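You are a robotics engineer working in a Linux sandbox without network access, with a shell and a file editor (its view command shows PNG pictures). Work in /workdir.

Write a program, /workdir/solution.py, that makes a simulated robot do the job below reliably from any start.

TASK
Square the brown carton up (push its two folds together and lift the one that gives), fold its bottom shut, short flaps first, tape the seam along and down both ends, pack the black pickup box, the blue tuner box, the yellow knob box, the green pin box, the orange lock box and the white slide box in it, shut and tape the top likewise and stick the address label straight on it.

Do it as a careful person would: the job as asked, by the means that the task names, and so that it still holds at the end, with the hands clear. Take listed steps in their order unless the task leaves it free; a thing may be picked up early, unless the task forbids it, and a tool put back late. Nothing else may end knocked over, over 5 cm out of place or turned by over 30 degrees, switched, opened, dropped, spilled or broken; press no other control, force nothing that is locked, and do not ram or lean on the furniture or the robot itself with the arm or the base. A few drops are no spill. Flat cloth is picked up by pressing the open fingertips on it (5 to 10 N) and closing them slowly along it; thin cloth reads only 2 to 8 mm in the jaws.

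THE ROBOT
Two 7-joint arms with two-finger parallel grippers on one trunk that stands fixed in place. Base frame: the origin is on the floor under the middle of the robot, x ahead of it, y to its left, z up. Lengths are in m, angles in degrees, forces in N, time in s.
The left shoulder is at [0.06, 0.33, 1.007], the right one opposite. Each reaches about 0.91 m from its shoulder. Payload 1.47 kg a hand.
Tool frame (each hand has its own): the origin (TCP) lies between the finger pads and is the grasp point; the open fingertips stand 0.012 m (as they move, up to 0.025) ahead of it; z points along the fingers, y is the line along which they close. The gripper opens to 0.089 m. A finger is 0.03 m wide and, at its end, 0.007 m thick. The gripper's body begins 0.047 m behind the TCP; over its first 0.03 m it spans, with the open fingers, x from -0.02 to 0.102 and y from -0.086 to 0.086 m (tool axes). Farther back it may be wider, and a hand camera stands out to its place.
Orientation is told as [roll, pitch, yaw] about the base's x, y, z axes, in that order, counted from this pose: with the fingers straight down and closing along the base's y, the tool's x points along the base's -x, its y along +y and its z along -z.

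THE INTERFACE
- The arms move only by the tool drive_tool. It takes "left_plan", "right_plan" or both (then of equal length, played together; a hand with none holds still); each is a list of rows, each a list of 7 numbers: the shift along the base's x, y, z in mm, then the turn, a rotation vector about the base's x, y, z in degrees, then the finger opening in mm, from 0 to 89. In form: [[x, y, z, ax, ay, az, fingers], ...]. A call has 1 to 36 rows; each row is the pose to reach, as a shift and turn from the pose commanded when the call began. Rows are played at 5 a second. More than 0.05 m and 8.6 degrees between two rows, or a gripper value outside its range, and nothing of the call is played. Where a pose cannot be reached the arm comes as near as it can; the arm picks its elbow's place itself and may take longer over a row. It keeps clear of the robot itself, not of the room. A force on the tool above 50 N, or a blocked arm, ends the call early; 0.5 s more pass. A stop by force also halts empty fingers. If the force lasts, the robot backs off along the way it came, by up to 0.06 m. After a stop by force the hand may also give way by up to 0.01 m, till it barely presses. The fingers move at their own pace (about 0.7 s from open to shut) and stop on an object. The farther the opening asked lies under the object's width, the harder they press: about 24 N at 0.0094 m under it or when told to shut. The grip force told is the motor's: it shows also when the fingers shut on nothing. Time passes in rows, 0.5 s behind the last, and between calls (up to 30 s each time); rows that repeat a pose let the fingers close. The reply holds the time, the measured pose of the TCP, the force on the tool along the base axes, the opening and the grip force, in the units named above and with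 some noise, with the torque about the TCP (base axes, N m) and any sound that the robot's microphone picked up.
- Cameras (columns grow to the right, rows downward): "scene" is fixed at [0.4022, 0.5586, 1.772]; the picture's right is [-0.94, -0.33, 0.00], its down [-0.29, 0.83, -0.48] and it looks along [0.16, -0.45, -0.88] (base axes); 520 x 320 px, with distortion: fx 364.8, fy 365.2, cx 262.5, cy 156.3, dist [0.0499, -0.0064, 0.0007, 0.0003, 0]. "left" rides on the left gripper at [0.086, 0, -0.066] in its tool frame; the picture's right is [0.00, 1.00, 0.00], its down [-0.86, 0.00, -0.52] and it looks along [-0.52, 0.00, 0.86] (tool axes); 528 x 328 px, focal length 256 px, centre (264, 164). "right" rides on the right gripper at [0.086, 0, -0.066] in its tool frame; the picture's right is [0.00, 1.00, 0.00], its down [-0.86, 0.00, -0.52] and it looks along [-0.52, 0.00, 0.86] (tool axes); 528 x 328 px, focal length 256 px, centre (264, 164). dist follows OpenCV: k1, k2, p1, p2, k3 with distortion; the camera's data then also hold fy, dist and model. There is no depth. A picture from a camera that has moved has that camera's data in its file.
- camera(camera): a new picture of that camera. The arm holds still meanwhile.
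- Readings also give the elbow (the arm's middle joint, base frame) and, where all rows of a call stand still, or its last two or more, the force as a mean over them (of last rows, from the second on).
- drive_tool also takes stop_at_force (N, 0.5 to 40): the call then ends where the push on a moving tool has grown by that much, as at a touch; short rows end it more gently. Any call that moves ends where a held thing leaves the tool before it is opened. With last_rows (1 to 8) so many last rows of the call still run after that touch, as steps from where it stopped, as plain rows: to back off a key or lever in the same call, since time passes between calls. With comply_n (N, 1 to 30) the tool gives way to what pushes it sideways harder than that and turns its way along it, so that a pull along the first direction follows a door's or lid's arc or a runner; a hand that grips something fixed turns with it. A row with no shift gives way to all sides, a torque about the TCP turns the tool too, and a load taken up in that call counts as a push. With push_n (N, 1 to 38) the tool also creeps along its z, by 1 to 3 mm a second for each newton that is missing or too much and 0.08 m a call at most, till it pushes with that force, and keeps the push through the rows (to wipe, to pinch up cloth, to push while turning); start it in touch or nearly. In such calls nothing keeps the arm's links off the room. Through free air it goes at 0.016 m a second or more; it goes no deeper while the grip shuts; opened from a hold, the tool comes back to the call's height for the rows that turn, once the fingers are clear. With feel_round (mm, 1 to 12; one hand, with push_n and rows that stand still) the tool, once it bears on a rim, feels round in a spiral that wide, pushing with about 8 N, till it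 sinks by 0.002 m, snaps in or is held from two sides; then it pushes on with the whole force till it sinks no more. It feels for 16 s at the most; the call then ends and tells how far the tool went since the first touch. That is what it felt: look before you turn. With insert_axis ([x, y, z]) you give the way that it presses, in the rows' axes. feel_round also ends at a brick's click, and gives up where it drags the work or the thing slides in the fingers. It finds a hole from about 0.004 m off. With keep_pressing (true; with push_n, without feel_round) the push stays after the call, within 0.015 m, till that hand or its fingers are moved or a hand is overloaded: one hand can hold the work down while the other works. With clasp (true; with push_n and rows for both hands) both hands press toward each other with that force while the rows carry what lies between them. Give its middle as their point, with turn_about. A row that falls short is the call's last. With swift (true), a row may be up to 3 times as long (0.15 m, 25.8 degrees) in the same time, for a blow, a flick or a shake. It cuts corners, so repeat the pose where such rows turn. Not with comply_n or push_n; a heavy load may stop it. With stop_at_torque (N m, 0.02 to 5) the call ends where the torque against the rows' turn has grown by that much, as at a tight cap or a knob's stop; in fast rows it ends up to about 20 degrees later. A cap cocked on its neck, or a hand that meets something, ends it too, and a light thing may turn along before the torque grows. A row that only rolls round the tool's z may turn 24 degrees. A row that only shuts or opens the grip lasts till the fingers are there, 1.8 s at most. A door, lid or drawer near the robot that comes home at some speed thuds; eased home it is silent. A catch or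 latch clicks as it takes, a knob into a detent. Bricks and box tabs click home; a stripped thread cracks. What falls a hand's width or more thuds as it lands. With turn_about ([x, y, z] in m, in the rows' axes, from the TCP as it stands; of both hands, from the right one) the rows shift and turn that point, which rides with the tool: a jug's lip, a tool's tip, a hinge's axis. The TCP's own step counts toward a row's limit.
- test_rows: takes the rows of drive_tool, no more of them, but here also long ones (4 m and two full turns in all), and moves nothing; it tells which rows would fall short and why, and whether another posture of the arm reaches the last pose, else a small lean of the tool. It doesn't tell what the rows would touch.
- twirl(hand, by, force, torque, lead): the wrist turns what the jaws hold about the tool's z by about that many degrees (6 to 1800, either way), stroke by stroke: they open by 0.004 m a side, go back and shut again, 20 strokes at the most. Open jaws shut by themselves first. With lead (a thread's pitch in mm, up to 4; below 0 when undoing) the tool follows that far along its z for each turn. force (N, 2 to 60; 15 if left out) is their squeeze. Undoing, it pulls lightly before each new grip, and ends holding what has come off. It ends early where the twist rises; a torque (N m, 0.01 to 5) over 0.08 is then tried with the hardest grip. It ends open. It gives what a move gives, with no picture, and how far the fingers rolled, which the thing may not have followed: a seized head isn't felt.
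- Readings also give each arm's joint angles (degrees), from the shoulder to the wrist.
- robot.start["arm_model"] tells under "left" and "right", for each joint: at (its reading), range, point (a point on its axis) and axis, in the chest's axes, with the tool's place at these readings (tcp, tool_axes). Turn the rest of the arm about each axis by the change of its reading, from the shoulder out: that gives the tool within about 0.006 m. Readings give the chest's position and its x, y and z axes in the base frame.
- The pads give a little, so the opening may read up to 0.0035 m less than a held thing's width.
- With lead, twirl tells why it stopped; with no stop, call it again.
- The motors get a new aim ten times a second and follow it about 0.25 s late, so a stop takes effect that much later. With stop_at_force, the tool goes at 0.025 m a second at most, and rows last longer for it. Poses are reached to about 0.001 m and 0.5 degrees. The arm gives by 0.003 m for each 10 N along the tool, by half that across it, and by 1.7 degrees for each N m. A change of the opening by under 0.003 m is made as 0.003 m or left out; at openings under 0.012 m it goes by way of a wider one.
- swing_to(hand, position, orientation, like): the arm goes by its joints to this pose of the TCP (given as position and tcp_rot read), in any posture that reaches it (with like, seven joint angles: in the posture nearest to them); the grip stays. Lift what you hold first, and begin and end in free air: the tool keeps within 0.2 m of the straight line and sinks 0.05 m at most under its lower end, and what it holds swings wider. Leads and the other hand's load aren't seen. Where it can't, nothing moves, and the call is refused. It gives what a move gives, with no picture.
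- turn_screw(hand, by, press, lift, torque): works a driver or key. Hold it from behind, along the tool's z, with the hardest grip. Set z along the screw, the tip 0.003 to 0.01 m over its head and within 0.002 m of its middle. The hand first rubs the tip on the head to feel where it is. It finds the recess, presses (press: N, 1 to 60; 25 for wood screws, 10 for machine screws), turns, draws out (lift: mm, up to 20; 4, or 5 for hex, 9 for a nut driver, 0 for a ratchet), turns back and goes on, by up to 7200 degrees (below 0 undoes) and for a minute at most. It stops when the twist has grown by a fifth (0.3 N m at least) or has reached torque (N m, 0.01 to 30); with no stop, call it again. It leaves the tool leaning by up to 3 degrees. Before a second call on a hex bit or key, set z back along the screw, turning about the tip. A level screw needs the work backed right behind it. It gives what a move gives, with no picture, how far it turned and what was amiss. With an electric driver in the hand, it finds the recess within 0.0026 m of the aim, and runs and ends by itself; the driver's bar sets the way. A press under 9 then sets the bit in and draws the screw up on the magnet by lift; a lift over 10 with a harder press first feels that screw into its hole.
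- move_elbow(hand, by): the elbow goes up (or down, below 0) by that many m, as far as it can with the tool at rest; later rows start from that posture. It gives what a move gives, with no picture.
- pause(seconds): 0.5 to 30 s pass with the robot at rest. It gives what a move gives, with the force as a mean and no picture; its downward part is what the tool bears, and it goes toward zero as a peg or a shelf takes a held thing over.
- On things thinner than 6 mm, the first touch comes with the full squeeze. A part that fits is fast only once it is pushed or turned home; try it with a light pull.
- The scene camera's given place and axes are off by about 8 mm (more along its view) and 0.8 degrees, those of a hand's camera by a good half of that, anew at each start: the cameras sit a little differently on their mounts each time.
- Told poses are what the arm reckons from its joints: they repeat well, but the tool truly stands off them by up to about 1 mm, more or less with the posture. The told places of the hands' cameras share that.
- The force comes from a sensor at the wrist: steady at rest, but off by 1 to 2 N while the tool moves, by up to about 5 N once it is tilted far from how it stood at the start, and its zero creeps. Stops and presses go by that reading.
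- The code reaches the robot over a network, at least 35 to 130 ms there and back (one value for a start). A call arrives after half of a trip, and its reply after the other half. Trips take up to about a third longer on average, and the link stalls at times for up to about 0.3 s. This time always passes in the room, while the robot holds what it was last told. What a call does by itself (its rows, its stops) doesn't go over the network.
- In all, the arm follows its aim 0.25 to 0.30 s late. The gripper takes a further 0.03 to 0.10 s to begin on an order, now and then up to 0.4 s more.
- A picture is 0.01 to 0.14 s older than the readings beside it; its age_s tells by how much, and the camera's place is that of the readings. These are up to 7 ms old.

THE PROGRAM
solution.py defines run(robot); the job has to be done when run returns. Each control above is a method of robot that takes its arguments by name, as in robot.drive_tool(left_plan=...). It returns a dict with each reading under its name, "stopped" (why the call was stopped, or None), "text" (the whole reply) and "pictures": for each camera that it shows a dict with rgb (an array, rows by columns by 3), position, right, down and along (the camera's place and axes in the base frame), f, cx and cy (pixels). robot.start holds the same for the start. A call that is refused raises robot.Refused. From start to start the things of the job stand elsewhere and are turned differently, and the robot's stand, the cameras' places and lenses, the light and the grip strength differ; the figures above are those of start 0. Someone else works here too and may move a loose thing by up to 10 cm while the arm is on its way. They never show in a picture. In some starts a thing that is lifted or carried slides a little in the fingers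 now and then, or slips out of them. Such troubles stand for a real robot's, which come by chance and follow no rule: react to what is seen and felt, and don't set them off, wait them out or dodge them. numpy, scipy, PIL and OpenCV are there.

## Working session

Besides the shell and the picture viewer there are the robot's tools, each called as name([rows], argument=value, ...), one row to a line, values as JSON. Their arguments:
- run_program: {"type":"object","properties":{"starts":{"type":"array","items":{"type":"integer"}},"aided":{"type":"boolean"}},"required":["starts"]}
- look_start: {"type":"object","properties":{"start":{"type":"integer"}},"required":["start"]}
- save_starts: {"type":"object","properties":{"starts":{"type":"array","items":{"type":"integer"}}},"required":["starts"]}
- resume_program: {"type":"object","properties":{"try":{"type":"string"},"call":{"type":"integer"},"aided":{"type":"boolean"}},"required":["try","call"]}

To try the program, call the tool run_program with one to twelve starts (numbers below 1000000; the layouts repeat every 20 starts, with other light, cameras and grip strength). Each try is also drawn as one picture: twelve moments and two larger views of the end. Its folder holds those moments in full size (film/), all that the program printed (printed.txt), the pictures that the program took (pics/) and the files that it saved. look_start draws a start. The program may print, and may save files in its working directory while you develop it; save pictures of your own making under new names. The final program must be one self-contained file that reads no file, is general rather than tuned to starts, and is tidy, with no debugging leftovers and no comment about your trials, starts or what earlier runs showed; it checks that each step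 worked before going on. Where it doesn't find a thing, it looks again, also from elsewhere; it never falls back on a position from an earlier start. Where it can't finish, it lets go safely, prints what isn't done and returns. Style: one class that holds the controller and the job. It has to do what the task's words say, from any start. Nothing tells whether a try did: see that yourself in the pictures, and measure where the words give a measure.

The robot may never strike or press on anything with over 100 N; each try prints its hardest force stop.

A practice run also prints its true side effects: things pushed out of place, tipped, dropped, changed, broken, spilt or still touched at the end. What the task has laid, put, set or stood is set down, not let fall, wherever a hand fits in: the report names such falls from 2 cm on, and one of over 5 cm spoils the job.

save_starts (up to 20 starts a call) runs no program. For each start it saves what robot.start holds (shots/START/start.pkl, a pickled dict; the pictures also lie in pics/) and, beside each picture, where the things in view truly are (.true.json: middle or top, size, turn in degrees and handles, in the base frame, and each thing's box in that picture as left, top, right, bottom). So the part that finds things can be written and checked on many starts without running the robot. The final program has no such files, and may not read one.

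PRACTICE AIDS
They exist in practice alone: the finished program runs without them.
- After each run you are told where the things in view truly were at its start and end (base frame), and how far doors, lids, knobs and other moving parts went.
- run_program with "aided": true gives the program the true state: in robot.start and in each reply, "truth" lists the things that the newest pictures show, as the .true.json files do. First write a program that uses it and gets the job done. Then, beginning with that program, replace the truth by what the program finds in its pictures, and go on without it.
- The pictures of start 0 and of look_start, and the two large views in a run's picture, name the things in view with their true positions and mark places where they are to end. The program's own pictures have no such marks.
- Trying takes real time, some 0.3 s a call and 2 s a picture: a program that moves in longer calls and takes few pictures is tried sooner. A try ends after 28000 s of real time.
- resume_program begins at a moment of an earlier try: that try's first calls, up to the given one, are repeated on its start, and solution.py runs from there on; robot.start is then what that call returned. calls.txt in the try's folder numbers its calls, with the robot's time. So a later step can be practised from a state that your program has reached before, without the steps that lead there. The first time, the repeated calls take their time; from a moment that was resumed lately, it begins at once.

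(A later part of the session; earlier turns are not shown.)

```bash
cd /workdir && cat job.py
```

```text
from core import *

# The carton: half sizes between its creases and outside, and heights from the middle of its walls.
HALF_LENGTH, HALF_WIDTH = 0.1072, 0.0717
OUTER = vec(0.109, 0.0735)
SHORT_HINGE, LONG_HINGE, FLAP, SHUT, CARD = 0.042, 0.046, 0.070, 0.0475, 0.0035
OPEN = LONG_HINGE + FLAP
LEFT_FOLD, RIGHT_FOLD = -0.105, 0.245

# Each box: its size, the side that the fingers span, its place in the carton (along, across), the height
# of what it stands on there, and where and how tilted the hand holds it so as to pass between the flaps.
BOXES = {
    'black': ((0.080, 0.045, 0.032), 1, (-0.031, -0.024), 0.006, 0.004, 5),
    'blue': ((0.075, 0.045, 0.030), 1, (0.031, -0.024), 0.006, 0.004, 5),
    'yellow': ((0.052, 0.042, 0.026), 0, (0.0, 0.043), 0.004, -0.005, 26),
    'green': ((0.052, 0.036, 0.022), 0, (0.0, 0.001), 0.039, 0.0, 10),
    'orange': ((0.050, 0.040, 0.026), 0, (0.0, -0.043), 0.039, 0.004, 4),
    'white': ((0.068, 0.030, 0.030), 0, (0.0, 0.044), 0.030, 0.0, 20),
}

# The tape gun, in its own axes: x toward its nose and z along its roller.
GUN_HELD_AT, GUN_HELD_AXES = vec(-0.053, -0.0178, -0.002), frame(vec(sind(46), 0, -cosd(46)), X)
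ROLLER, ROLLER_RADIUS = vec(0.140, -0.049, 0), 0.012
GUN_BALLS = [(-.13, -.019, 0, .018), (-.09, -.019, 0, .018), (.014, -.017, 0, .026), (.014, .031, 0, .026),
             (.062, -.017, 0, .026), (.062, .031, 0, .026), (.115, -.03, 0, .026)]
GUN_LOAD = [(*(GUN_HELD_AXES.T @ (ball[:3] - GUN_HELD_AT)), ball[3]) for ball in np.array(GUN_BALLS)]


class Job(Core):

    # ------------------------------------------------------------ the carton

    def place_carton(self, middle, heading, half, raised=0):
        """Notes where the middle of the carton's walls is, and the room that the carton takes."""
        self.middle, self.heading = middle, heading
        self.along, self.across = level(heading), level(heading + 90)
        self.blocks['carton'] = middle + raised * Z, heading, vec(*half)

    def on_carton(self, along, across, up):
        return self.middle + along * self.along + across * self.across + up * Z

    def both(self, pose, values, **options):
        """Plays pose(hand, value) for the values with both hands."""
        return self.play({hand: [pose(hand, value) for value in values] for hand in HANDS}, **options)

    def square_up(self):
        u, a = self.along, self.across

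        def pose(hand, option, angle=2, squeeze=0.0, clear=0.0, up=0.0):
            offset, lean = option
            tilt, lift = np.interp(angle, [35, 85], [2, 52]), np.interp(angle, [45, 85], [0, 0.012])
            squeeze *= np.interp(angle, [12, 35], [1, 0])
            if hand == 'left':
                axes = frame(sind(tilt) * u + cosd(tilt) * (sind(lean) * a - cosd(lean) * Z), u)
                corner = self.on_carton(LEFT_FOLD + squeeze - clear - 0.03 * cosd(tilt), offset, 0.0015 + 0.05 * squeeze + lift)
                tip = corner + 0.015 * axes[:, 0] + 0.007 * sind(lean) * Z
            else:
                axes = frame(-Z, -u)
                rise = angle - math.degrees(math.asin((0.03 * (sind(tilt) - sind(2)) + lift) / 0.21)) if angle > 2 else 0
                tip = self.on_carton(RIGHT_FOLD + 0.015 - 0.14 * (1 - cosd(rise)) - squeeze + clear, offset,
                                     0.002 - 0.1 * squeeze + max(0, 0.14 * sind(rise) - 0.005))
            return tip + up * Z - axes[:, 2] * tip_lead(0), axes, 0

        def path(hand, option):
            return ([pose(hand, option, clear=0.01, up=0.06), pose(hand, option, squeeze=0.015)]
                    + [pose(hand, option, angle) for angle in (35, 60, 85, 105, 70, 40)])

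        chosen = self.enter(path, {'left': [(0, 0), (-0.02, 0), (-0.02, 12), (-0.02, 24)], 'right': [(0, 0)]}, carton=0, flaps=0)
        chosen['right'] = chosen['left'][0], 0
        self.both(lambda hand, up: pose(hand, chosen[hand], clear=0.01, up=up), [0.012, 0.002], step=0.02)
        unloaded = self.force('right')
        self.both(lambda hand, _: pose(hand, chosen[hand]), [0], step=0.003)
        squeeze = 0
        for _ in range(6):
            push = (self.force('right') - unloaded) @ u
            if push > 31:
                break
            squeeze += (34 - push) * 0.00055
            self.both(lambda hand, by: pose(hand, chosen[hand], squeeze=by), [squeeze], step=0.004)
        else:
            raise RuntimeError('the folds give no hold')
        angles = [4, 6, 8, 10, 12, 15, 18, 21, 25, 30, *range(35, 106, 5), *range(100, 39, -5)]
        self.both(lambda hand, angle: pose(hand, chosen[hand], angle, squeeze), angles)
        self.both(lambda hand, up: pose(hand, chosen[hand], 40, clear=0.02, up=up), [0, 0.1])

    def pinch_upright(self, hand, option, shear, to, heading):
        """Poses that pinch the upper long flap of the lying carton and hold it upright with its middle at to."""
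        offset, slant, camera = option
        axes = frame(cosd(slant) * self.across + sind(slant) * self.along, camera * self.along)
        pinch = self.on_carton(offset + HALF_WIDTH * cosd(shear), 0.015 - OPEN, HALF_WIDTH * sind(shear)), axes, 0
        poses = [shifted(backed(opened(pinch, 50), 0.07), 0.02 * Z), opened(pinch, 50), pinch]
        high = at_height(self.middle, TABLE + 0.135)
        for share in np.linspace(0, 1, 5):
            rotation = turn(Z, share * (heading - self.heading)) @ turn(self.along, -90 * share)
            poses.append(carried(pinch, self.middle, rotation, high + share * (to - high)))
        return poses

    def stand_up(self, shear):
        """Stands the half-open carton on its top flaps, and bends its creases past square so that it stays square."""
        spot, heading = self.work_place
        to, u, a = at_height(spot, TABLE + OPEN + 0.02), level(heading), level(heading + 90)

        def side(angle):
            return HALF_WIDTH * (cosd(angle) * u + sind(angle) * a)

        def left_path(hand, option):
            poses = self.pinch_upright(hand, option, shear, to, heading)
            return poses + [shifted(poses[-1], side(135) - side(shear))]

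        def right_path(hand, option):
            offset, tilt, camera = option
            axes = frame(-cosd(tilt) * Z - sind(tilt) * u, camera * u)
            pinch = to + offset * u + (OPEN - 0.015) * Z, axes, 0
            return [backed(opened(shifted(pinch, -side(shear)), 40), 0.07)] + [shifted(pinch, -side(angle)) for angle in (shear, 135)]

        option = self.enter(left_path, {'left': [(-0.045, slant, 1) for slant in (30, 40, 20, 50)] + [(-0.03, 60, 1)]}, carton=0, flaps=0)['left']
        poses = left_path('left', option)
        self.go('left', poses[1], step=0.02)
        self.pinch('left')
        self.go('left', *poses[3:-1], step=0.025, angle=6)
        self.place_carton(to, heading, (OUTER[0] + 0.05, 0.055, OPEN))
        option = self.enter(right_path, {'right': [(0.05, tilt, camera) for camera in (1, -1) for tilt in (20, 30, 10, 0, -10)]}, carton=0, flaps=0)
        self.go('right', opened(right_path('right', option['right'])[1], 40), step=0.02)
        self.pinch('right')
        held = dict(self.aim)

        def pose(hand, angle):
            return shifted(held[hand], -SIDE[hand] * (side(angle) - side(shear)))

        self.both(pose, np.linspace(shear, 135, 19)[1:])
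        self.wait(6)
        self.both(pose, np.linspace(135, 90, 10)[1:])
        self.both(lambda hand, down: shifted(pose(hand, 90), -down * Z), [0.012, 0.028], step=0.006, stop_at_force=4)
        self.let_go(*HANDS)
        self.place_carton(at_height(spot, TABLE + OPEN), heading, (*OUTER, OPEN))

    def pinch(self, hand):
        self.grip(hand, 0)
        if not 1.5 < self.width(hand) < 7:
            raise RuntimeError('the flap is not between the fingers')

    def let_go(self, *hands):
        self.play({hand: [opened(self.aim[hand], 30)] for hand in hands}, rest=3)
        self.play({hand: [backed(self.aim[hand], 0.07)] for hand in hands}, step=0.02)

    def fold_short_flaps(self):
        """Folds both short flaps in at once, and far past flat, since they spring back."""
        def pose(hand, option, angle, up=0.0):
            tilt, lean, camera = option
            inward = -SIDE[hand] * self.along
            axes = frame(sind(tilt) * inward + sind(lean) * self.across - Z, camera * self.along)
            flap, normal = sind(angle) * inward + cosd(angle) * Z, sind(angle) * Z - cosd(angle) * inward
            point = self.on_carton(0, 0.001 * lean, SHORT_HINGE) - HALF_LENGTH * inward + np.interp(angle, [0, 90], [0.045, 0.036]) * flap
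            return shifted(touching(axes, point + CARD / 2 * normal, normal), up * Z)

        def path(hand, option):
            return [pose(hand, option, -18, 0.06)] + [pose(hand, option, angle) for angle in (-15, 45, 100, 150)]

        chosen = self.enter(path, {'left': [(tilt, lean, camera) for tilt, lean in ((21, 0), (30, 0), (30, 12)) for camera in (1, -1)],
                                   'right': [(tilt, lean, 1) for tilt, lean in ((21, 0), (10, 0), (0, 0), (0, 12))]}, carton=0, flaps=0)
        self.both(lambda hand, angle: pose(hand, chosen[hand], angle), range(-15, 151, 5)[::3])
        self.wait(10)
        self.both(lambda hand, angle: pose(hand, chosen[hand], angle), range(140, 59, -10))
        self.both(lambda hand, up: pose(hand, chosen[hand], 60, up), [0.08])

    def long_flap_pose(self, hand, option, angle, face, up=0.0):
        """Shut fingers against the outer (1) or inner (-1) face of a long flap; the left hand has the far one."""
        offset, tilt, camera = option
        inward = SIDE[hand] * self.across
        if hand == 'left':
            axes, lean, half = frame(sind(tilt) * self.along - cosd(tilt) * Z, camera * self.across), 0, 0.015
        else:
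            axes, lean, half = frame(sind(tilt) * self.across - cosd(tilt) * Z, camera * self.along), -tilt, 0.007
        slope = angle if (angle - lean) * face > 0 else lean
        normal = face * (sind(slope) * Z - cosd(slope) * inward)
        edge = self.on_carton(offset, 0, LONG_HINGE) - HALF_WIDTH * inward + FLAP * (sind(angle) * inward + cosd(angle) * Z)
        depth = 0.02 + half * abs(sind(slope - lean))
        return shifted(touching(axes, edge - depth * (sind(slope) * inward + cosd(slope) * Z) + CARD / 2 * normal, normal), up * Z)

    def bend_long_flaps(self, first, last, rest, hold):
        """Pushes both long flaps from the first angle to the last at once, and lets them back to about rest."""
        face = np.sign(last - first)

        def path(hand, option):
            return ([self.long_flap_pose(hand, option, first, face, 0.06)]
                    + [self.long_flap_pose(hand, option, angle, face) for angle in np.linspace(first, last, 4)])

        def pose(hand, angle, up=0.0):
            return self.long_flap_pose(hand, chosen[hand], angle, face, up)

        chosen = self.enter(path, {'left': [(-0.03, tilt, camera) for tilt in (30, 40, 20) for camera in (1, -1)],
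                                   'right': [(-0.03, tilt, camera) for tilt in (35, 25) for camera in (1, -1)]}, carton=0, flaps=0)
        self.both(pose, np.linspace(first, last, 20), step=0.02)
        self.wait(hold)
        self.both(pose, np.linspace(last, rest, 8)[1:])
        self.both(lambda hand, up: pose(hand, rest, up), [0.07])

    # ------------------------------------------------------------ the tape

    def press(self, hand, direction, force, unloaded, give):
        """Goes on along direction, by give per missing newton, until the hand pushes with that force. Tells how far."""
        gone = 0
        for _ in range(12):
            missing = force + (self.force(hand) - unloaded) @ direction
            if abs(missing) < 0.17 * force:
                return gone
            by = np.clip(missing * give, -0.005, 0.005)
            self.shift(hand, by * direction, rest=1)
            gone += by
        raise RuntimeError('the hand finds nothing to press on')

    def gun_pose(self, roller, lean):
        """The right hand's pose with the roller there and the handle leaning toward the carton's left end."""
        nose, spindle = sind(lean) * self.along - cosd(lean) * Z, -self.across
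        axes = np.column_stack([nose, np.cross(spindle, nose), spindle])
        return roller + axes @ (GUN_HELD_AT - ROLLER), axes @ GUN_HELD_AXES, 0

    def tape_seam(self):
        """Rolls tape up the right end, along the seam and down the left end, while the left hand holds the carton."""
        u, a = self.along, self.across
        end, top, tail = OUTER[0] + ROLLER_RADIUS + 0.002, SHUT + ROLLER_RADIUS + 0.005, SHUT - 0.054

        def hold(option, up, opening):
            return touching(frame(sind(option[0]) * u - cosd(option[0]) * Z, u), self.on_carton(-0.06, 0, SHUT + up), Z, opening)

        def pin(option, up):
            return touching(frame(option[1] * u - option[2] * a - Z, a), self.on_carton(-0.07, 0.062, SHUT + up), Z)

        def path(hand, option):
            if hand == 'left':
                return [hold(option, 0.08, 60), *[hold(option, 0, 40)] * 3, hold(option, 0.04, 40), pin(option, 0.04), *[pin(option, 0)] * 5]
            stops = [(end + 0.04, tail + 0.06, 0), (end, tail, 0), (end, top, 0), *[(0.049, top, 0)] * 4,
                     (-0.03, top, option / 2), (-end, top, option), (-end, tail, option), (-end - 0.02, tail, option)]
            return [self.gun_pose(self.on_carton(along, 0, up), lean) for along, up, lean in stops]

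        chosen = self.enter(path, {'left': [(tilt, *slant) for tilt in (30, 40, 20) for slant in ((0.5, 0.7), (0.7, 0.5), (0.3, 0.7), (1, 0.3))],
                                   'right': [60, 55]}, carton=0, flaps=0)
        self.go('left', hold(chosen['left'], 0.05, 60))
        bare = self.force('left')
        self.go('left', hold(chosen['left'], -0.002, 40), step=0.005)
        self.press('left', -Z, 9, bare, 0.0005)
        self.go('right', self.gun_pose(self.on_carton(end + 0.02, 0, tail), 0), step=0.015, rest=2)
        unloaded = self.force('right')
        self.go('right', self.gun_pose(self.on_carton(end, 0, tail), 0), step=0.006)
        depth = self.press('right', -u, 5.5, unloaded, 0.0015)
        depth = self.roll([(end, up, 0) for up in np.linspace(tail, SHUT - 0.005, 4)], -u, 5.5, unloaded, depth)
        corner = [(OUTER[0] + (end - OUTER[0] - depth * cosd(angle)) * cosd(angle), SHUT + (top - SHUT - 0.007) * sind(angle))
                  for angle in (0, 30, 60, 90)]
        self.go('right', *[self.gun_pose(self.on_carton(along, 0, up), 0) for along, up in corner], step=0.004)
        depth = 0.007 + self.press('right', -Z, 8, unloaded, 0.0007)
        depth = self.roll([(along, top, 0) for along in np.linspace(OUTER[0], 0.049, 4)], -Z, 8, unloaded, depth)
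        self.go('left', hold(chosen['left'], 0.04, 40), step=0.01)
        self.go('left', pin(chosen['left'], 0.04), pin(chosen['left'], 0.01), rest=2)
        bare = self.force('left')
        self.go('left', pin(chosen['left'], -0.003), step=0.004)
        self.press('left', -Z, 15, bare, 0.0005)
        lean = chosen['right']
        stops = zip(np.linspace(0.049, -OUTER[0], 8), np.linspace(0, lean, 8))
        depth = self.roll([(along, top, tilt) for along, tilt in stops], -Z, 8, unloaded, depth)
        corner = [(-OUTER[0] - (end - OUTER[0] - 0.005) * sind(angle), SHUT + (top - SHUT - depth) * cosd(angle)) for angle in (30, 60, 90)]
        self.go('right', *[self.gun_pose(self.on_carton(along, 0, up), lean) for along, up in corner], step=0.004)
        depth = 0.005 + self.press('right', u, 6, unloaded, 0.0007)
        self.roll([(-end, up, lean) for up in np.linspace(SHUT, tail, 4)], u, 6, unloaded, depth)
        self.go('right', self.gun_pose(self.on_carton(-end - 0.02, 0, tail), lean), step=0.006)
        self.go('right', self.gun_pose(self.on_carton(-end - 0.02, -0.02, top + 0.04), lean), step=0.02)
        self.go('left', backed(self.aim['left'], 0.06), step=0.02)

    def roll(self, stops, direction, force, unloaded, depth):
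        """Rolls through the stops (along, up, lean), pressed in by depth, which is kept such that it gives the force."""
        for along, up, lean in stops[1:]:
            self.go('right', self.gun_pose(self.on_carton(along, 0, up) + depth * direction, lean), step=0.006, angle=3, rest=1)
            push = (unloaded - self.force('right')) @ direction
            print(f'      roll {1000*along:.0f} {1000*up:.0f} depth {1000*depth:.1f} push {push:.1f} L {self.force("left")} rips', self.reply['text'].split('heard')[1:])
            depth += self.press('right', direction, force, unloaded, 0.0007)
        return depth

    def gun_grasp(self, centre, heading, tilt):
        nose = level(heading)
        return centre + turn(Z, heading) @ vec(-0.052, -0.019, 0.001), frame(sind(tilt) * nose - cosd(tilt) * Z, nose), 45

    def take_gun(self):
        centre, heading, _ = self.blocks['gun']
        grasp = self.gun_grasp(centre, heading, 42)
        self.enter(lambda hand, _: [shifted(grasp, 0.1 * Z), grasp], {'right': [0]}, gun=0)
        self.go('right', grasp, step=0.02)
        self.grip('right', 0)
        self.shift('right', 0.15 * Z, step=0.015)
        self.gun_rest = self.blocks.pop('gun')
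        self.load['right'] = GUN_LOAD

    def put_gun_back(self):
        centre, heading, _ = self.gun_rest
        axes = turn(Z, heading)
        down = centre + axes @ GUN_HELD_AT, axes @ GUN_HELD_AXES, 0
        self.enter(lambda hand, _: [shifted(down, 0.12 * Z), shifted(down, 0.02 * Z)], {'right': [0]})
        self.go('right', shifted(down, 0.02 * Z), step=0.02)
        self.go('right', shifted(down, -0.01 * Z), step=0.004, stop_at_force=5)
        self.grip('right', 45)
        self.load['right'] = ()
        self.blocks['gun'] = self.gun_rest
        self.go('right', shifted(backed(self.aim['right'], 0.04), 0.08 * Z))

    # ------------------------------------------------------------ turning the carton over

    def lay_on_side(self, heading):
        """Clasps the carton's ends and lays it down with its shut bottom away from the robot."""
        u, a, pivot = self.along, self.across, self.on_carton(0, 0, 0.006)
        to = at_height(self.work_place[0] + 0.035 * level(heading + 90), TABLE + OUTER[1])

        def path(hand, option, gap=-0.006):
            swing, tilt = option
            inward = -SIDE[hand] * u
            axes = frame(cosd(tilt) * (sind(swing) * a - cosd(swing) * Z) + sind(tilt) * inward, -inward)
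            clasp = touching(axes, pivot - (OUTER[0] + gap) * inward, -inward, 50)
            poses = [shifted(clasp, 0.03 * Z - 0.04 * inward), shifted(clasp, -0.012 * inward), clasp]
            for share in np.linspace(0, 1, 5):
                rotation = turn(Z, share * (heading - self.heading)) @ turn(u, -90 * share)
                poses.append(carried(clasp, pivot, rotation, at_height(pivot + share * (to - pivot), pivot[2] + 0.04)))
            down = carried(clasp, pivot, rotation, to)
            clear = shifted(down, 0.025 * SIDE[hand] * level(heading))
            return poses + [down, clear, shifted(clear, 0.1 * Z)]

        options = [(swing, tilt) for tilt in (30, 20) for swing in (55, 70, 40, 85, 100)]
        chosen = self.enter(path, {'left': options, 'right': options}, carton=0, flaps=0)
        poses = {hand: path(hand, chosen[hand]) for hand in HANDS}
        for first, last, step in ((1, 2, 0.02), (2, 3, 0.003), (3, 8, 0.015), (8, 9, 0.008), (9, 11, 0.015)):
            self.play({hand: poses[hand][first:last] for hand in HANDS}, step=step, angle=6)
        self.place_carton(to - 0.006 * level(heading + 90), heading, (OUTER[0], OPEN, OUTER[1]))

    def set_upright(self):
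        """Takes the lying carton by its upper long flap and stands it on its bottom."""
        spot, heading = self.work_place
        to = at_height(spot, TABLE + SHUT + 0.05)

        def path(hand, option):
            poses = self.pinch_upright(hand, option, 90, to, heading)
            return poses + [shifted(poses[-1], -0.035 * Z)]

        ways = {'right': [(0, slant, camera) for slant in (0, -20, 20, -40) for camera in (1, -1)],
                'left': [(-0.02, slant, camera) for slant in (30, 45, 15) for camera in (1, -1)]}
        hand = min(ways, key=lambda hand: self.choose(path, {hand: ways[hand]}, carton=0, flaps=0)[0])
        poses = path(hand, self.enter(path, {hand: ways[hand]}, carton=0, flaps=0)[hand])
        self.go(hand, poses[1], step=0.02)
        self.pinch(hand)
        self.go(hand, *poses[3:], step=0.025, angle=6)
        self.shift(hand, -0.03 * Z, step=0.005, stop_at_force=4)
        self.let_go(hand)
        self.place_carton(at_height(spot, TABLE + SHUT), heading, (*OUTER, (SHUT + OPEN) / 2), (OPEN - SHUT) / 2)

    # ------------------------------------------------------------ packing

    def box_grasp(self, block, span, side, tilt, offset=0.0):
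        """The pose that holds a box across one of its two level axes, with the camera on either side."""
        centre, heading, half = block
        camera = side * level(heading + 90 * (1 - span))
        axes, width = frame(sind(tilt) * camera - cosd(tilt) * Z, camera), 2000 * half[span]
        return centre + offset * camera + (half[2] - 0.014) * Z - axes[:, 2] * tip_lead(width), axes, width

    def carrying_path(self, block, grasp, margin, to, rotation, height):
        """Poses that take up a box, carry it at that height and set it down, turned, with its centre at to."""
        place, wide = carried(grasp, block[0], turn(Z, rotation), to), min(89, grasp[2] + margin)
        start, end = shifted(grasp, height * Z), shifted(place, (height + block[0][2] - to[2]) * Z)
        return [opened(backed(grasp, 0.07), wide), opened(grasp, wide),
                *[between(start, end, share) for share in np.linspace(0, 1, 5)], place]

    def packing_path(self, name, block, side, margin):
        _, span, slot, floor, offset, tilt = BOXES[name]
        grasp = self.box_grasp(block, span, side, tilt, offset)
        to = at_height(self.on_carton(*slot, 0), TABLE + floor + block[2][2])
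        return self.carrying_path(block, grasp, margin, to, heading_of(self.across) - heading_of(grasp[1][:, 0]), 0.185)

    def best_hand(self, name, path, options, **touched):
        """The lowest cost at which a hand can take the box along the path, and that hand."""
        return min((self.choose(path, {hand: options}, **touched, **{name: 0})[0], hand) for hand in HANDS)

    def packing_way(self, name, block):
        def path(hand, option):
            return self.packing_path(name, block, *option)

        options = [(side, margin) for margin in (20, 11) for side in (1, -1)]
        return *self.best_hand(name, path, options, carton=2, flaps=2), path, options, dict(carton=2, flaps=2)

    def moving_way(self, name):
        """The way to move a box that no hand can pack from where it is to a free spot from which one can."""
        block = self.blocks[name]
        others = [other for key, other in self.blocks.items() if key != name]
        low, high = self.box_field
        spots = [vec(x, y, TABLE + block[2][2]) for x in np.arange(low[0], high[0], 0.02) for y in np.arange(low[1], high[1], 0.02)]

        def merit(spot):
            room = min(block_gap(vec(*spot, 0)[None], other) for other in others) - math.hypot(*block[2][:2])
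            apart = block_gap(vec(*spot, 0)[None], self.blocks['carton'])
            reach = max(np.linalg.norm((spot - SHOULDER[hand])[:2]) for hand in HANDS)
            return min(room, 0.03) + min(apart, 0.14) / 3 - max(reach, 0.62) / 5 if room > 0.004 else -1

        best = None
        for spot in sorted(spots, key=merit, reverse=True)[:12:3]:
            for heading in block[1] + vec(0, 45, -45, 90):
                def path(hand, option, spot=spot, heading=heading):
                    span, side, tilt, margin = option
                    return self.carrying_path(block, self.box_grasp(block, span, side, tilt), margin, spot, heading - block[1], 0.05)

                options = [(span, side, tilt, margin) for tilt, margin in ((20, 18), (40, 18), (0, 12), (55, 12))
                           for span in (1, 0) for side in (1, -1) if block[2][span] < 0.039]
                cost = self.packing_way(name, (spot, heading, block[2]))[0]
                if cost < 6:
                    moving, hand = self.best_hand(name, path, options)
                    if best is None or cost + moving < best[0]:
                        best = cost + moving, hand, path, options, {}
                    if best[0] < 5:
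                        return best
        return best

    def pack(self, name):
        way = self.packing_way(name, self.blocks[name])
        if way[0] > 6:
            moving = self.moving_way(name)
            print(f'   {name}: direct {way[0]:.1f}, relay', moving and (round(moving[0], 1), moving[1]))
            if moving and moving[0] < way[0]:
                self.carry(name, *moving[1:])
                way = self.packing_way(name, self.blocks[name])
        self.carry(name, *way[1:])
        del self.blocks[name]

    def carry(self, name, hand, path, options, touched):
        poses = path(hand, self.enter(path, {hand: options}, **touched, **{name: 0})[hand])
        width = poses[-1][2]
        self.go(hand, poses[1], step=0.02)
        self.grip(hand, width - 10)
        poses = [opened(pose, width - 10) for pose in poses]
        self.go(hand, *poses[2:-1], step=0.025)
        self.go(hand, shifted(poses[-1], 0.012 * Z), step=0.02)
        self.go(hand, shifted(poses[-1], -0.008 * Z), step=0.003, stop_at_force=3)
        self.grip(hand, width + 7)
        self.go(hand, opened(poses[-2], width + 7), step=0.02)
        centre, heading, half = self.blocks[name]
        rotation = poses[-1][1] @ poses[1][1].T
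        self.blocks[name] = poses[-1][0] + rotation @ (centre - poses[1][0]), heading + heading_of(rotation[:, 0]), half
```

```bash
cd /workdir && cat dev.py fake.py drypack.py dry.py solution.py
```

```text
from core import *
class Dev:
    def shot(s,*cams):
        T={}
        for c in cams or ('scene',):
            r=s.robot.camera(camera=c); T.update({t['name']:t for t in r.get('truth',[])})
        s.truth=T; return T
    def state(s,tag='',*cams):
        T=s.shot(*cams); c=T.get('brown carton',{}); short=lambda n:''.join(w[0] for w in n.split()[2:])
        print(f"<{tag}> carton {c.get('centre')} yaw {c.get('yaw')} tilt {c.get('tilt')} |",' '.join(f"{short(n)}={t['now']:.0f}" for n,t in T.items() if 'now' in t)); return T
    def brief(s,tag='',hands=HANDS):
        r=s.reply
        print(f"[{tag}] t={r['clock']}",*[f"{h[0]}: p={r[h+'_position']} F={r[h+'_ft_force']} w={r[h+'_grip_width']}" for h in hands],*[l for l in r['text'].split('\n') if not l.startswith(('left_','right_','chest','clock')) and 'allow a turn' not in l])
    def explain(s,paths,start,touched=()):
        out=[]
        for h,p in paths.items():
            poses=[p[0]]+[between(a,b,k) for a,b in zip(p,p[1:]) for k in (.5,1)]
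            run,short=follow(h,start[h][None],poses[1:]); run=run[:,0]
            shapes=np.array([s.body(h,r[None],p[2])[0] for r,p in zip(run,poses)])
            gaps={n:block_gap(shapes[:2*touched.get(n,99),4:],b) for n,b in s.blocks.items() if touched.get(n,99)}; gaps['table']=(shapes[:,8:-2,2]-shapes[:,8:-2,3]).min(-1)-TABLE
            column=np.array([(*(SHOULDER[o]-Z*d),0.055) for o in HANDS for d in (0,.1,.2)]); gaps['column']=ball_gap(shapes[:,10:],column)-0.02
            n=min(gaps,key=lambda n:gaps[n].min()); st=strain(h,run); k=st.argmax()
            out.append(f"{h[0]}: strain {st[k]:.1f}@{k/2}/{len(p)} q={run[k].round().astype(int).tolist()} short {1000*short[0]:.0f} {n} {1000*gaps[n].min():.0f}@{gaps[n].argmin()/2}")
        return ' | '.join(out)
    loud=7; quiet=False
    def choose(s,path,options,**touched):
        import inspect
        r=Core.choose(s,path,options,**touched)
        who=[f.function for f in inspect.stack(0)[1:7] if f.function not in('enter','choose')][0]
        if inspect.stack(0)[1].function!='enter' and inspect.stack(0)[2].function!='enter': return r
        if not s.quiet or r[0]>s.loud: print(f"   {who}: {r[1] and [tuple(np.round(v,3).tolist()) if np.ndim(v) else v for v in r[1].values()]} cost {r[0]:.1f} {getattr(s,'note','')}")
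        if r[0]>s.loud and r[2]: print('      ',s.explain({h:path(h,o) for h,o in r[1].items()},r[2],touched))
        return r
import json,glob
def layout(n):
    T={}
    for f in sorted(glob.glob(f'/workdir/shots/{n}/**/*.true.json',recursive=True)):
        d=json.load(open(f)); d=d if isinstance(d,list) else d.get('things',d)
        T.update({t['name']:t for t in d})
    return T
"""Kinematic stand-in for the robot (offline dry runs)."""
from core import *
class Refused(Exception): pass
class Fake:
    Refused=Refused
    def __init__(s,q=None):
        s.q={'left':vec(50.6,-26.7,-15.4,104.8,-7,101,-144.7),'right':vec(49.6,-17.3,-11.8,113.2,-3.5,83.7,-141.2)}
        if q: s.q={h:vec(*q[h]) for h in q}
        s.g={h:88.7 for h in HANDS}; s.calls=0; s.start=s.out(); s.log=[]
    def out(s):
        r={'stopped':None,'text':'','clock':0}; s.calls+=1
        for h in HANDS:
            _,_,p,R=chain(h,s.q[h][None])
            r.update({h+'_position':p[0].tolist(),h+'_tcp_rot':Rotation.from_matrix(R[0]@DOWN).as_euler('xyz',degrees=True).tolist(),h+'_grip_width':s.g[h]/1000,h+'_ft_force':[0,0,0],h+'_torque':[0,0,0],h+'_grip_force':0,h+'_joint angles':s.q[h].tolist()})
        return r
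    def pause(s,seconds): return s.out()
    def swing_to(s,hand,position,orientation,like): s.q[hand]=vec(*like); return s.out()
    def drive_tool(s,**k):
        for h in HANDS:
            if h+'_plan' not in k: continue
            _,_,p,R=chain(h,s.q[h][None]); rows=np.array(k[h+'_plan'])
            run,short=follow(h,s.q[h][None],[(p[0]+r[:3]/1000,Rotation.from_rotvec(np.radians(r[3:6])).as_matrix()@R[0],r[6]) for r in rows])
            if short[0]>0.002 or joint_room(run[:,0]).min()<2: print(f'   !! {h} short {1000*short[0]:.0f} mm, joint room {joint_room(run[:,0]).min():.0f}')
            s.q[h]=run[-1,0]; s.g[h]=rows[-1,6]
        return s.out()
from dry import *
def one(n):
    out=io.StringIO()
    with contextlib.redirect_stdout(out):
        s=setup(n,0,(0,-.135)); spot,hd=s.work_place
        for dy in np.arange(0,.056,.005):
            if np.linalg.norm((spot-Y*dy-SHOULDER['left'])[:2])<.795: p=spot-Y*dy
            elif dy==0: p=spot
        s.place_carton(at_height(p,TABLE+SHUT),hd,(*OUTER,.082),.034); s.blocks['flaps']=(at_height(p,.972),hd,vec(.105,.125,.025))
        P=np.array([s.blocks[b][0] for b in BOXES]); s.box_field=(P.min(0)-[.005,.04,0],P.max(0)+.01)
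        for b in BOXES:
            s.park(*HANDS); t=time.time()
            try: s.pack(b)
            except RuntimeError as e: print('   FAIL',e)
    return n,round(p[1]-s.L[1],3),[round(float(c)) for _,c in s.costs],out.getvalue()
if __name__=='__main__':
    with Pool() as p:
        for n,dy,c,o in p.map(one,range(20)): print(n,dy,c,' '.join(l.strip() for l in o.splitlines() if 'direct' in l or 'FAIL' in l or '!!' in l))
import sys,time,io,contextlib; sys.path.insert(0,'/workdir')
from job import *
from dev import Dev,layout
from fake import Fake
from multiprocessing import Pool
class D(Dev,Job):
    quiet=True; loud=6
    fast=True
    def travel(s,goals):
        if not s.fast: return Job.travel(s,goals)
        for h,q in goals.items(): s.swing(h,q)
    def pinch(s,h): s.grip(h,0)
    def force(s,h): s.n=getattr(s,'n',0)+1; return s.along*40*s.n
    def choose(s,*a,**k):
        r=Dev.choose(s,*a,**k); s.last=r[0]; return r
    def enter(s,*a,**k):
        import inspect
        try: return Job.enter(s,*a,**k)
        finally: s.costs.append((inspect.stack(0)[1].function,s.last))
def setup(n,hd,off):
    T=layout(n); s=D(Fake()); s.costs=[]; L=vec(*T['address label']['centre']); s.L=L
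    for b in BOXES:
        t=[T[k] for k in T if k.startswith(b+' ')][0]; s.blocks[b]=(vec(*t['centre']),t['yaw'],vec(*t['size'])/2)
    s.blocks['feeder']=(at_height(L+vec(.04,0,0),.891),0,vec(.07,.05,.042)); s.blocks['gun']=(at_height(L+vec(-.12,-.46,0),.879),3,vec(.155,.06,.029))
    s.blocks['leaflet']=(at_height(L+vec(.16,.24,0),.95),0,vec(.06,.13,.1)); s.blocks['clutter']=(at_height(L+vec(.35,0,0),.9),0,vec(.3,.7,.05))
    if hd==0: hd=np.interp(L[0],[.62,.8],[-72,-57]); off=(np.interp(L[0],[.62,.82],[-.17,-.225]),off[1])
    s.work_place=(at_height(L+vec(*off,0),0),hd)
    t=T['brown carton']; s.place_carton(vec(*t['centre']),t['yaw'],(.1,.1,.003)); s.blocks['carton']=(s.on_carton(.07,0,0),s.heading,vec(.175,.116,.006))
    return s
def one(args):
    n,hd,off,hd2=args; out=io.StringIO()
    with contextlib.redirect_stdout(out):
        s=setup(n,hd,off)
        def half():
            s.place_carton(s.on_carton(HALF_WIDTH*cosd(45),0,HALF_WIDTH*sind(45)),s.heading,(.158,OPEN,.053)); s.park('right'); s.stand_up(45)
        def shut(): s.place_carton(s.middle,s.heading,(*OUTER,(OPEN+SHUT)/2),-(OPEN-SHUT)/2)
        for f in (s.square_up,half,s.fold_short_flaps,lambda:s.bend_long_flaps(-15,96,40,1),lambda:s.park('left'),s.take_gun,s.tape_seam,shut,lambda:s.play({h:[shifted(s.aim[h],.12*Z)] for h in HANDS}),lambda:s.park('left'),s.put_gun_back,lambda:s.lay_on_side(hd2),lambda:s.park(*HANDS),s.set_upright,
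                  lambda:s.bend_long_flaps(10,-85,-30,1),s.fold_short_flaps,lambda:s.bend_long_flaps(-65,96,40,1),lambda:s.park('left'),s.take_gun,s.tape_seam):
            try: f()
            except RuntimeError as e: print('   FAIL',e)
    return n,s.costs,out.getvalue()
if __name__=='__main__':
    hd,ox,oy,hd2=map(float,sys.argv[1:5]); verbose=[int(v) for v in sys.argv[5:]]
    with Pool() as p: R=p.map(one,[(n,hd,(ox,oy),hd2) for n in range(20)])
    print('  ',' '.join(f"{c[0].replace('fold_','').replace('bend_','')[:3]:>3}" for c in R[0][1]))
    for n,c,o in R: print(f'{n:2}',' '.join(f'{min(v,99):3.0f}' for _,v in c),'lacks' *('lacks' in o),'!!'*('!!' in o))
    for n in verbose: print(n,R[n][2])
import sys; sys.path.insert(0,'/workdir')
from job import *
from dev import Dev,layout
class J(Dev,Job): pass
def run(robot):
    s=J(robot); T=layout(14); L=vec(*T['address label']['centre'])
    s.blocks['feeder']=(at_height(L+vec(.04,0,0),.891),0,vec(.07,.05,.042)); s.blocks['gun']=(vec(.508,-.581,.879),-4,vec(.155,.06,.029))
    s.place_carton(vec(0.4775,-0.243,TABLE+SHUT),-72,(OUTER[0],.125,.082),.034)
    def where():
        T=s.state('','left','right','scene'); W=[(n[13:],T[n].get('centre')) for n in T if 'wall' in n]; print(W)
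        c=np.mean([vec(*p)+{'left wall':s.along*HALF_LENGTH,'right wall':-s.along*HALF_LENGTH,'back wall':s.across*HALF_WIDTH}[n] for n,p in W],0); print('centre',c.round(4))
        s.place_carton(at_height(c,TABLE+SHUT),T['brown carton']['yaw'] if 'brown carton' in T else s.heading,(OUTER[0],.125,.082),.034)
    s.fold_short_flaps(); where()
    s.bend_long_flaps(-60,96,40,3); where()
    s.park('left'); s.take_gun(); s.brief('gun'); s.shot('right')
    s.tape_seam(); where()
```

```bash
cd /workdir && time OMP_NUM_THREADS=1 python3 drypack.py 2>&1 | cut -c1-260
```

```text
0 -0.19 [4, 1, 54, 3, 1, 34, 1, 1, 0, 1] blue: direct 79.9, relay (np.float64(2.7), 'left') FAIL the arms cannot reach the work green: direct 110.3, relay (np.float64(0.9), 'left') !! left short 4 mm, joint room 23 orange: direct 24.6, relay (np.float64(1.1), 
1 -0.19 [0, 65, 516, 1, 0, 0, 0, 54, 1] black: direct 451.4, relay (np.float64(1.2), 'left') FAIL the arms cannot reach the work blue: direct 516.0, relay None FAIL the arms cannot reach the work green: direct 469.6, relay (np.float64(0.9), 'right') orange: di
2 -0.19 [0, 0, 0, 1, 2, 0, 54, 1, 40] blue: direct 211.6, relay (np.float64(1.0), 'right') orange: direct 105.9, relay (np.float64(1.0), 'left') FAIL the arms cannot reach the work white: direct 24.5, relay (np.float64(1.0), 'left') FAIL the arms cannot reach 
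3 -0.19 [4, 0, 78, 0, 35, 38, 115, 1] blue: direct 183.8, relay (np.float64(1.0), 'left') FAIL the arms cannot reach the work yellow: direct 22.6, relay (np.float64(1.7), 'left') !! left short 16 mm, joint room 24 !! left short 1 mm, joint room -19 !! left sho
4 -0.19 [1, 2, 1, 1, 4, 1] 
5 -0.19 [0, 1, 1, 0, 36, 0, 46, 1, 81, 0, 40] blue: direct 291.3, relay (np.float64(1.1), 'right') yellow: direct 449.5, relay (np.float64(0.8), 'left') green: direct 54.6, relay (np.float64(0.8), 'left') FAIL the arms cannot reach the work orange: direct 1000
6 -0.19 [3, 0, 78, 0, 464, 476, 0, 40] blue: direct 393.7, relay (np.float64(0.9), 'left') FAIL the arms cannot reach the work green: direct 464.3, relay None FAIL the arms cannot reach the work orange: direct 476.3, relay None FAIL the arms cannot reach the w
7 -0.19 [31, 1, 1, 6, 0, 0] black: direct 30.5, relay None !! left short 15 mm, joint room 14 !! left short 0 mm, joint room -25 !! left short 0 mm, joint room -27 !! left short 0 mm, joint room -27 !! left short 0 mm, joint room -27
8 -0.19 [1, 0, 0, 1, 1, 1, 46, 338, 0, 106] blue: direct 413.7, relay (np.float64(1.0), 'right') yellow: direct 45.1, relay (np.float64(1.2), 'right') green: direct 126.7, relay (np.float64(1.0), 'left') FAIL the arms cannot reach the work orange: direct 338.0
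9 -0.19 [1, 0, 69, 1, 0, 47, 1000000, 1, 99] blue: direct 576.8, relay (np.float64(0.9), 'left') FAIL the arms cannot reach the work green: direct 550.5, relay (np.float64(1.0), 'left') FAIL the arms cannot reach the work orange: direct 1000000.0, relay None F
10 -0.19 [1, 1, 2, 3, 1, 1] 
11 -0.135 [0, 0, 1, 36, 2, 0, 60, 1] yellow: direct 120.4, relay (np.float64(2.0), 'left') orange: direct 542.6, relay (np.float64(0.7), 'left') FAIL the arms cannot reach the work
12 -0.135 [0, 0, 1, 47, 0, 46, 0, 56, 1] yellow: direct 60.4, relay (np.float64(1.5), 'left') FAIL the arms cannot reach the work green: direct 26.9, relay (np.float64(0.9), 'left') FAIL the arms cannot reach the work orange: direct 393.9, relay (np.float64(3.
13 -0.19 [1, 0, 0, 0, 1, 0, 0, 1] orange: direct 9.6, relay (np.float64(1.1), 'right') white: direct 18.8, relay (np.float64(1.1), 'right')
14 -0.19 [1, 1, 2, 1, 1, 1] 
15 -0.19 [0, 1, 3, 0, 46, 4, 0] green: direct 93.2, relay (np.float64(0.9), 'left') FAIL the arms cannot reach the work
16 -0.19 [0, 0, 66, 1, 1, 0, 1, 0, 1, 24] blue: direct 168.5, relay (np.float64(1.3), 'left') FAIL the arms cannot reach the work green: direct 70.5, relay (np.float64(1.2), 'right') orange: direct 67.1, relay (np.float64(1.2), 'right') white: direct 66.8, rel
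17 -0.19 [1, 0, 65, 1, 2, 0, 1] blue: direct 195.3, relay (np.float64(1.0), 'left') FAIL the arms cannot reach the work
18 -0.19 [0, 0, 65, 1, 0, 47, 1, 79, 0] blue: direct 106.8, relay (np.float64(0.8), 'left') FAIL the arms cannot reach the work green: direct 474.3, relay (np.float64(0.9), 'left') FAIL the arms cannot reach the work orange: direct 74.5, relay (np.float64(1.5)
19 -0.19 [1, 0, 1, 1, 1, 0, 41, 0] blue: direct 233.3, relay (np.float64(1.5), 'right') orange: direct 35.0, relay (np.float64(1.4), 'left') FAIL the arms cannot reach the work
real	0m35.685s
user	1m9.491s
sys	0m0.316s
```

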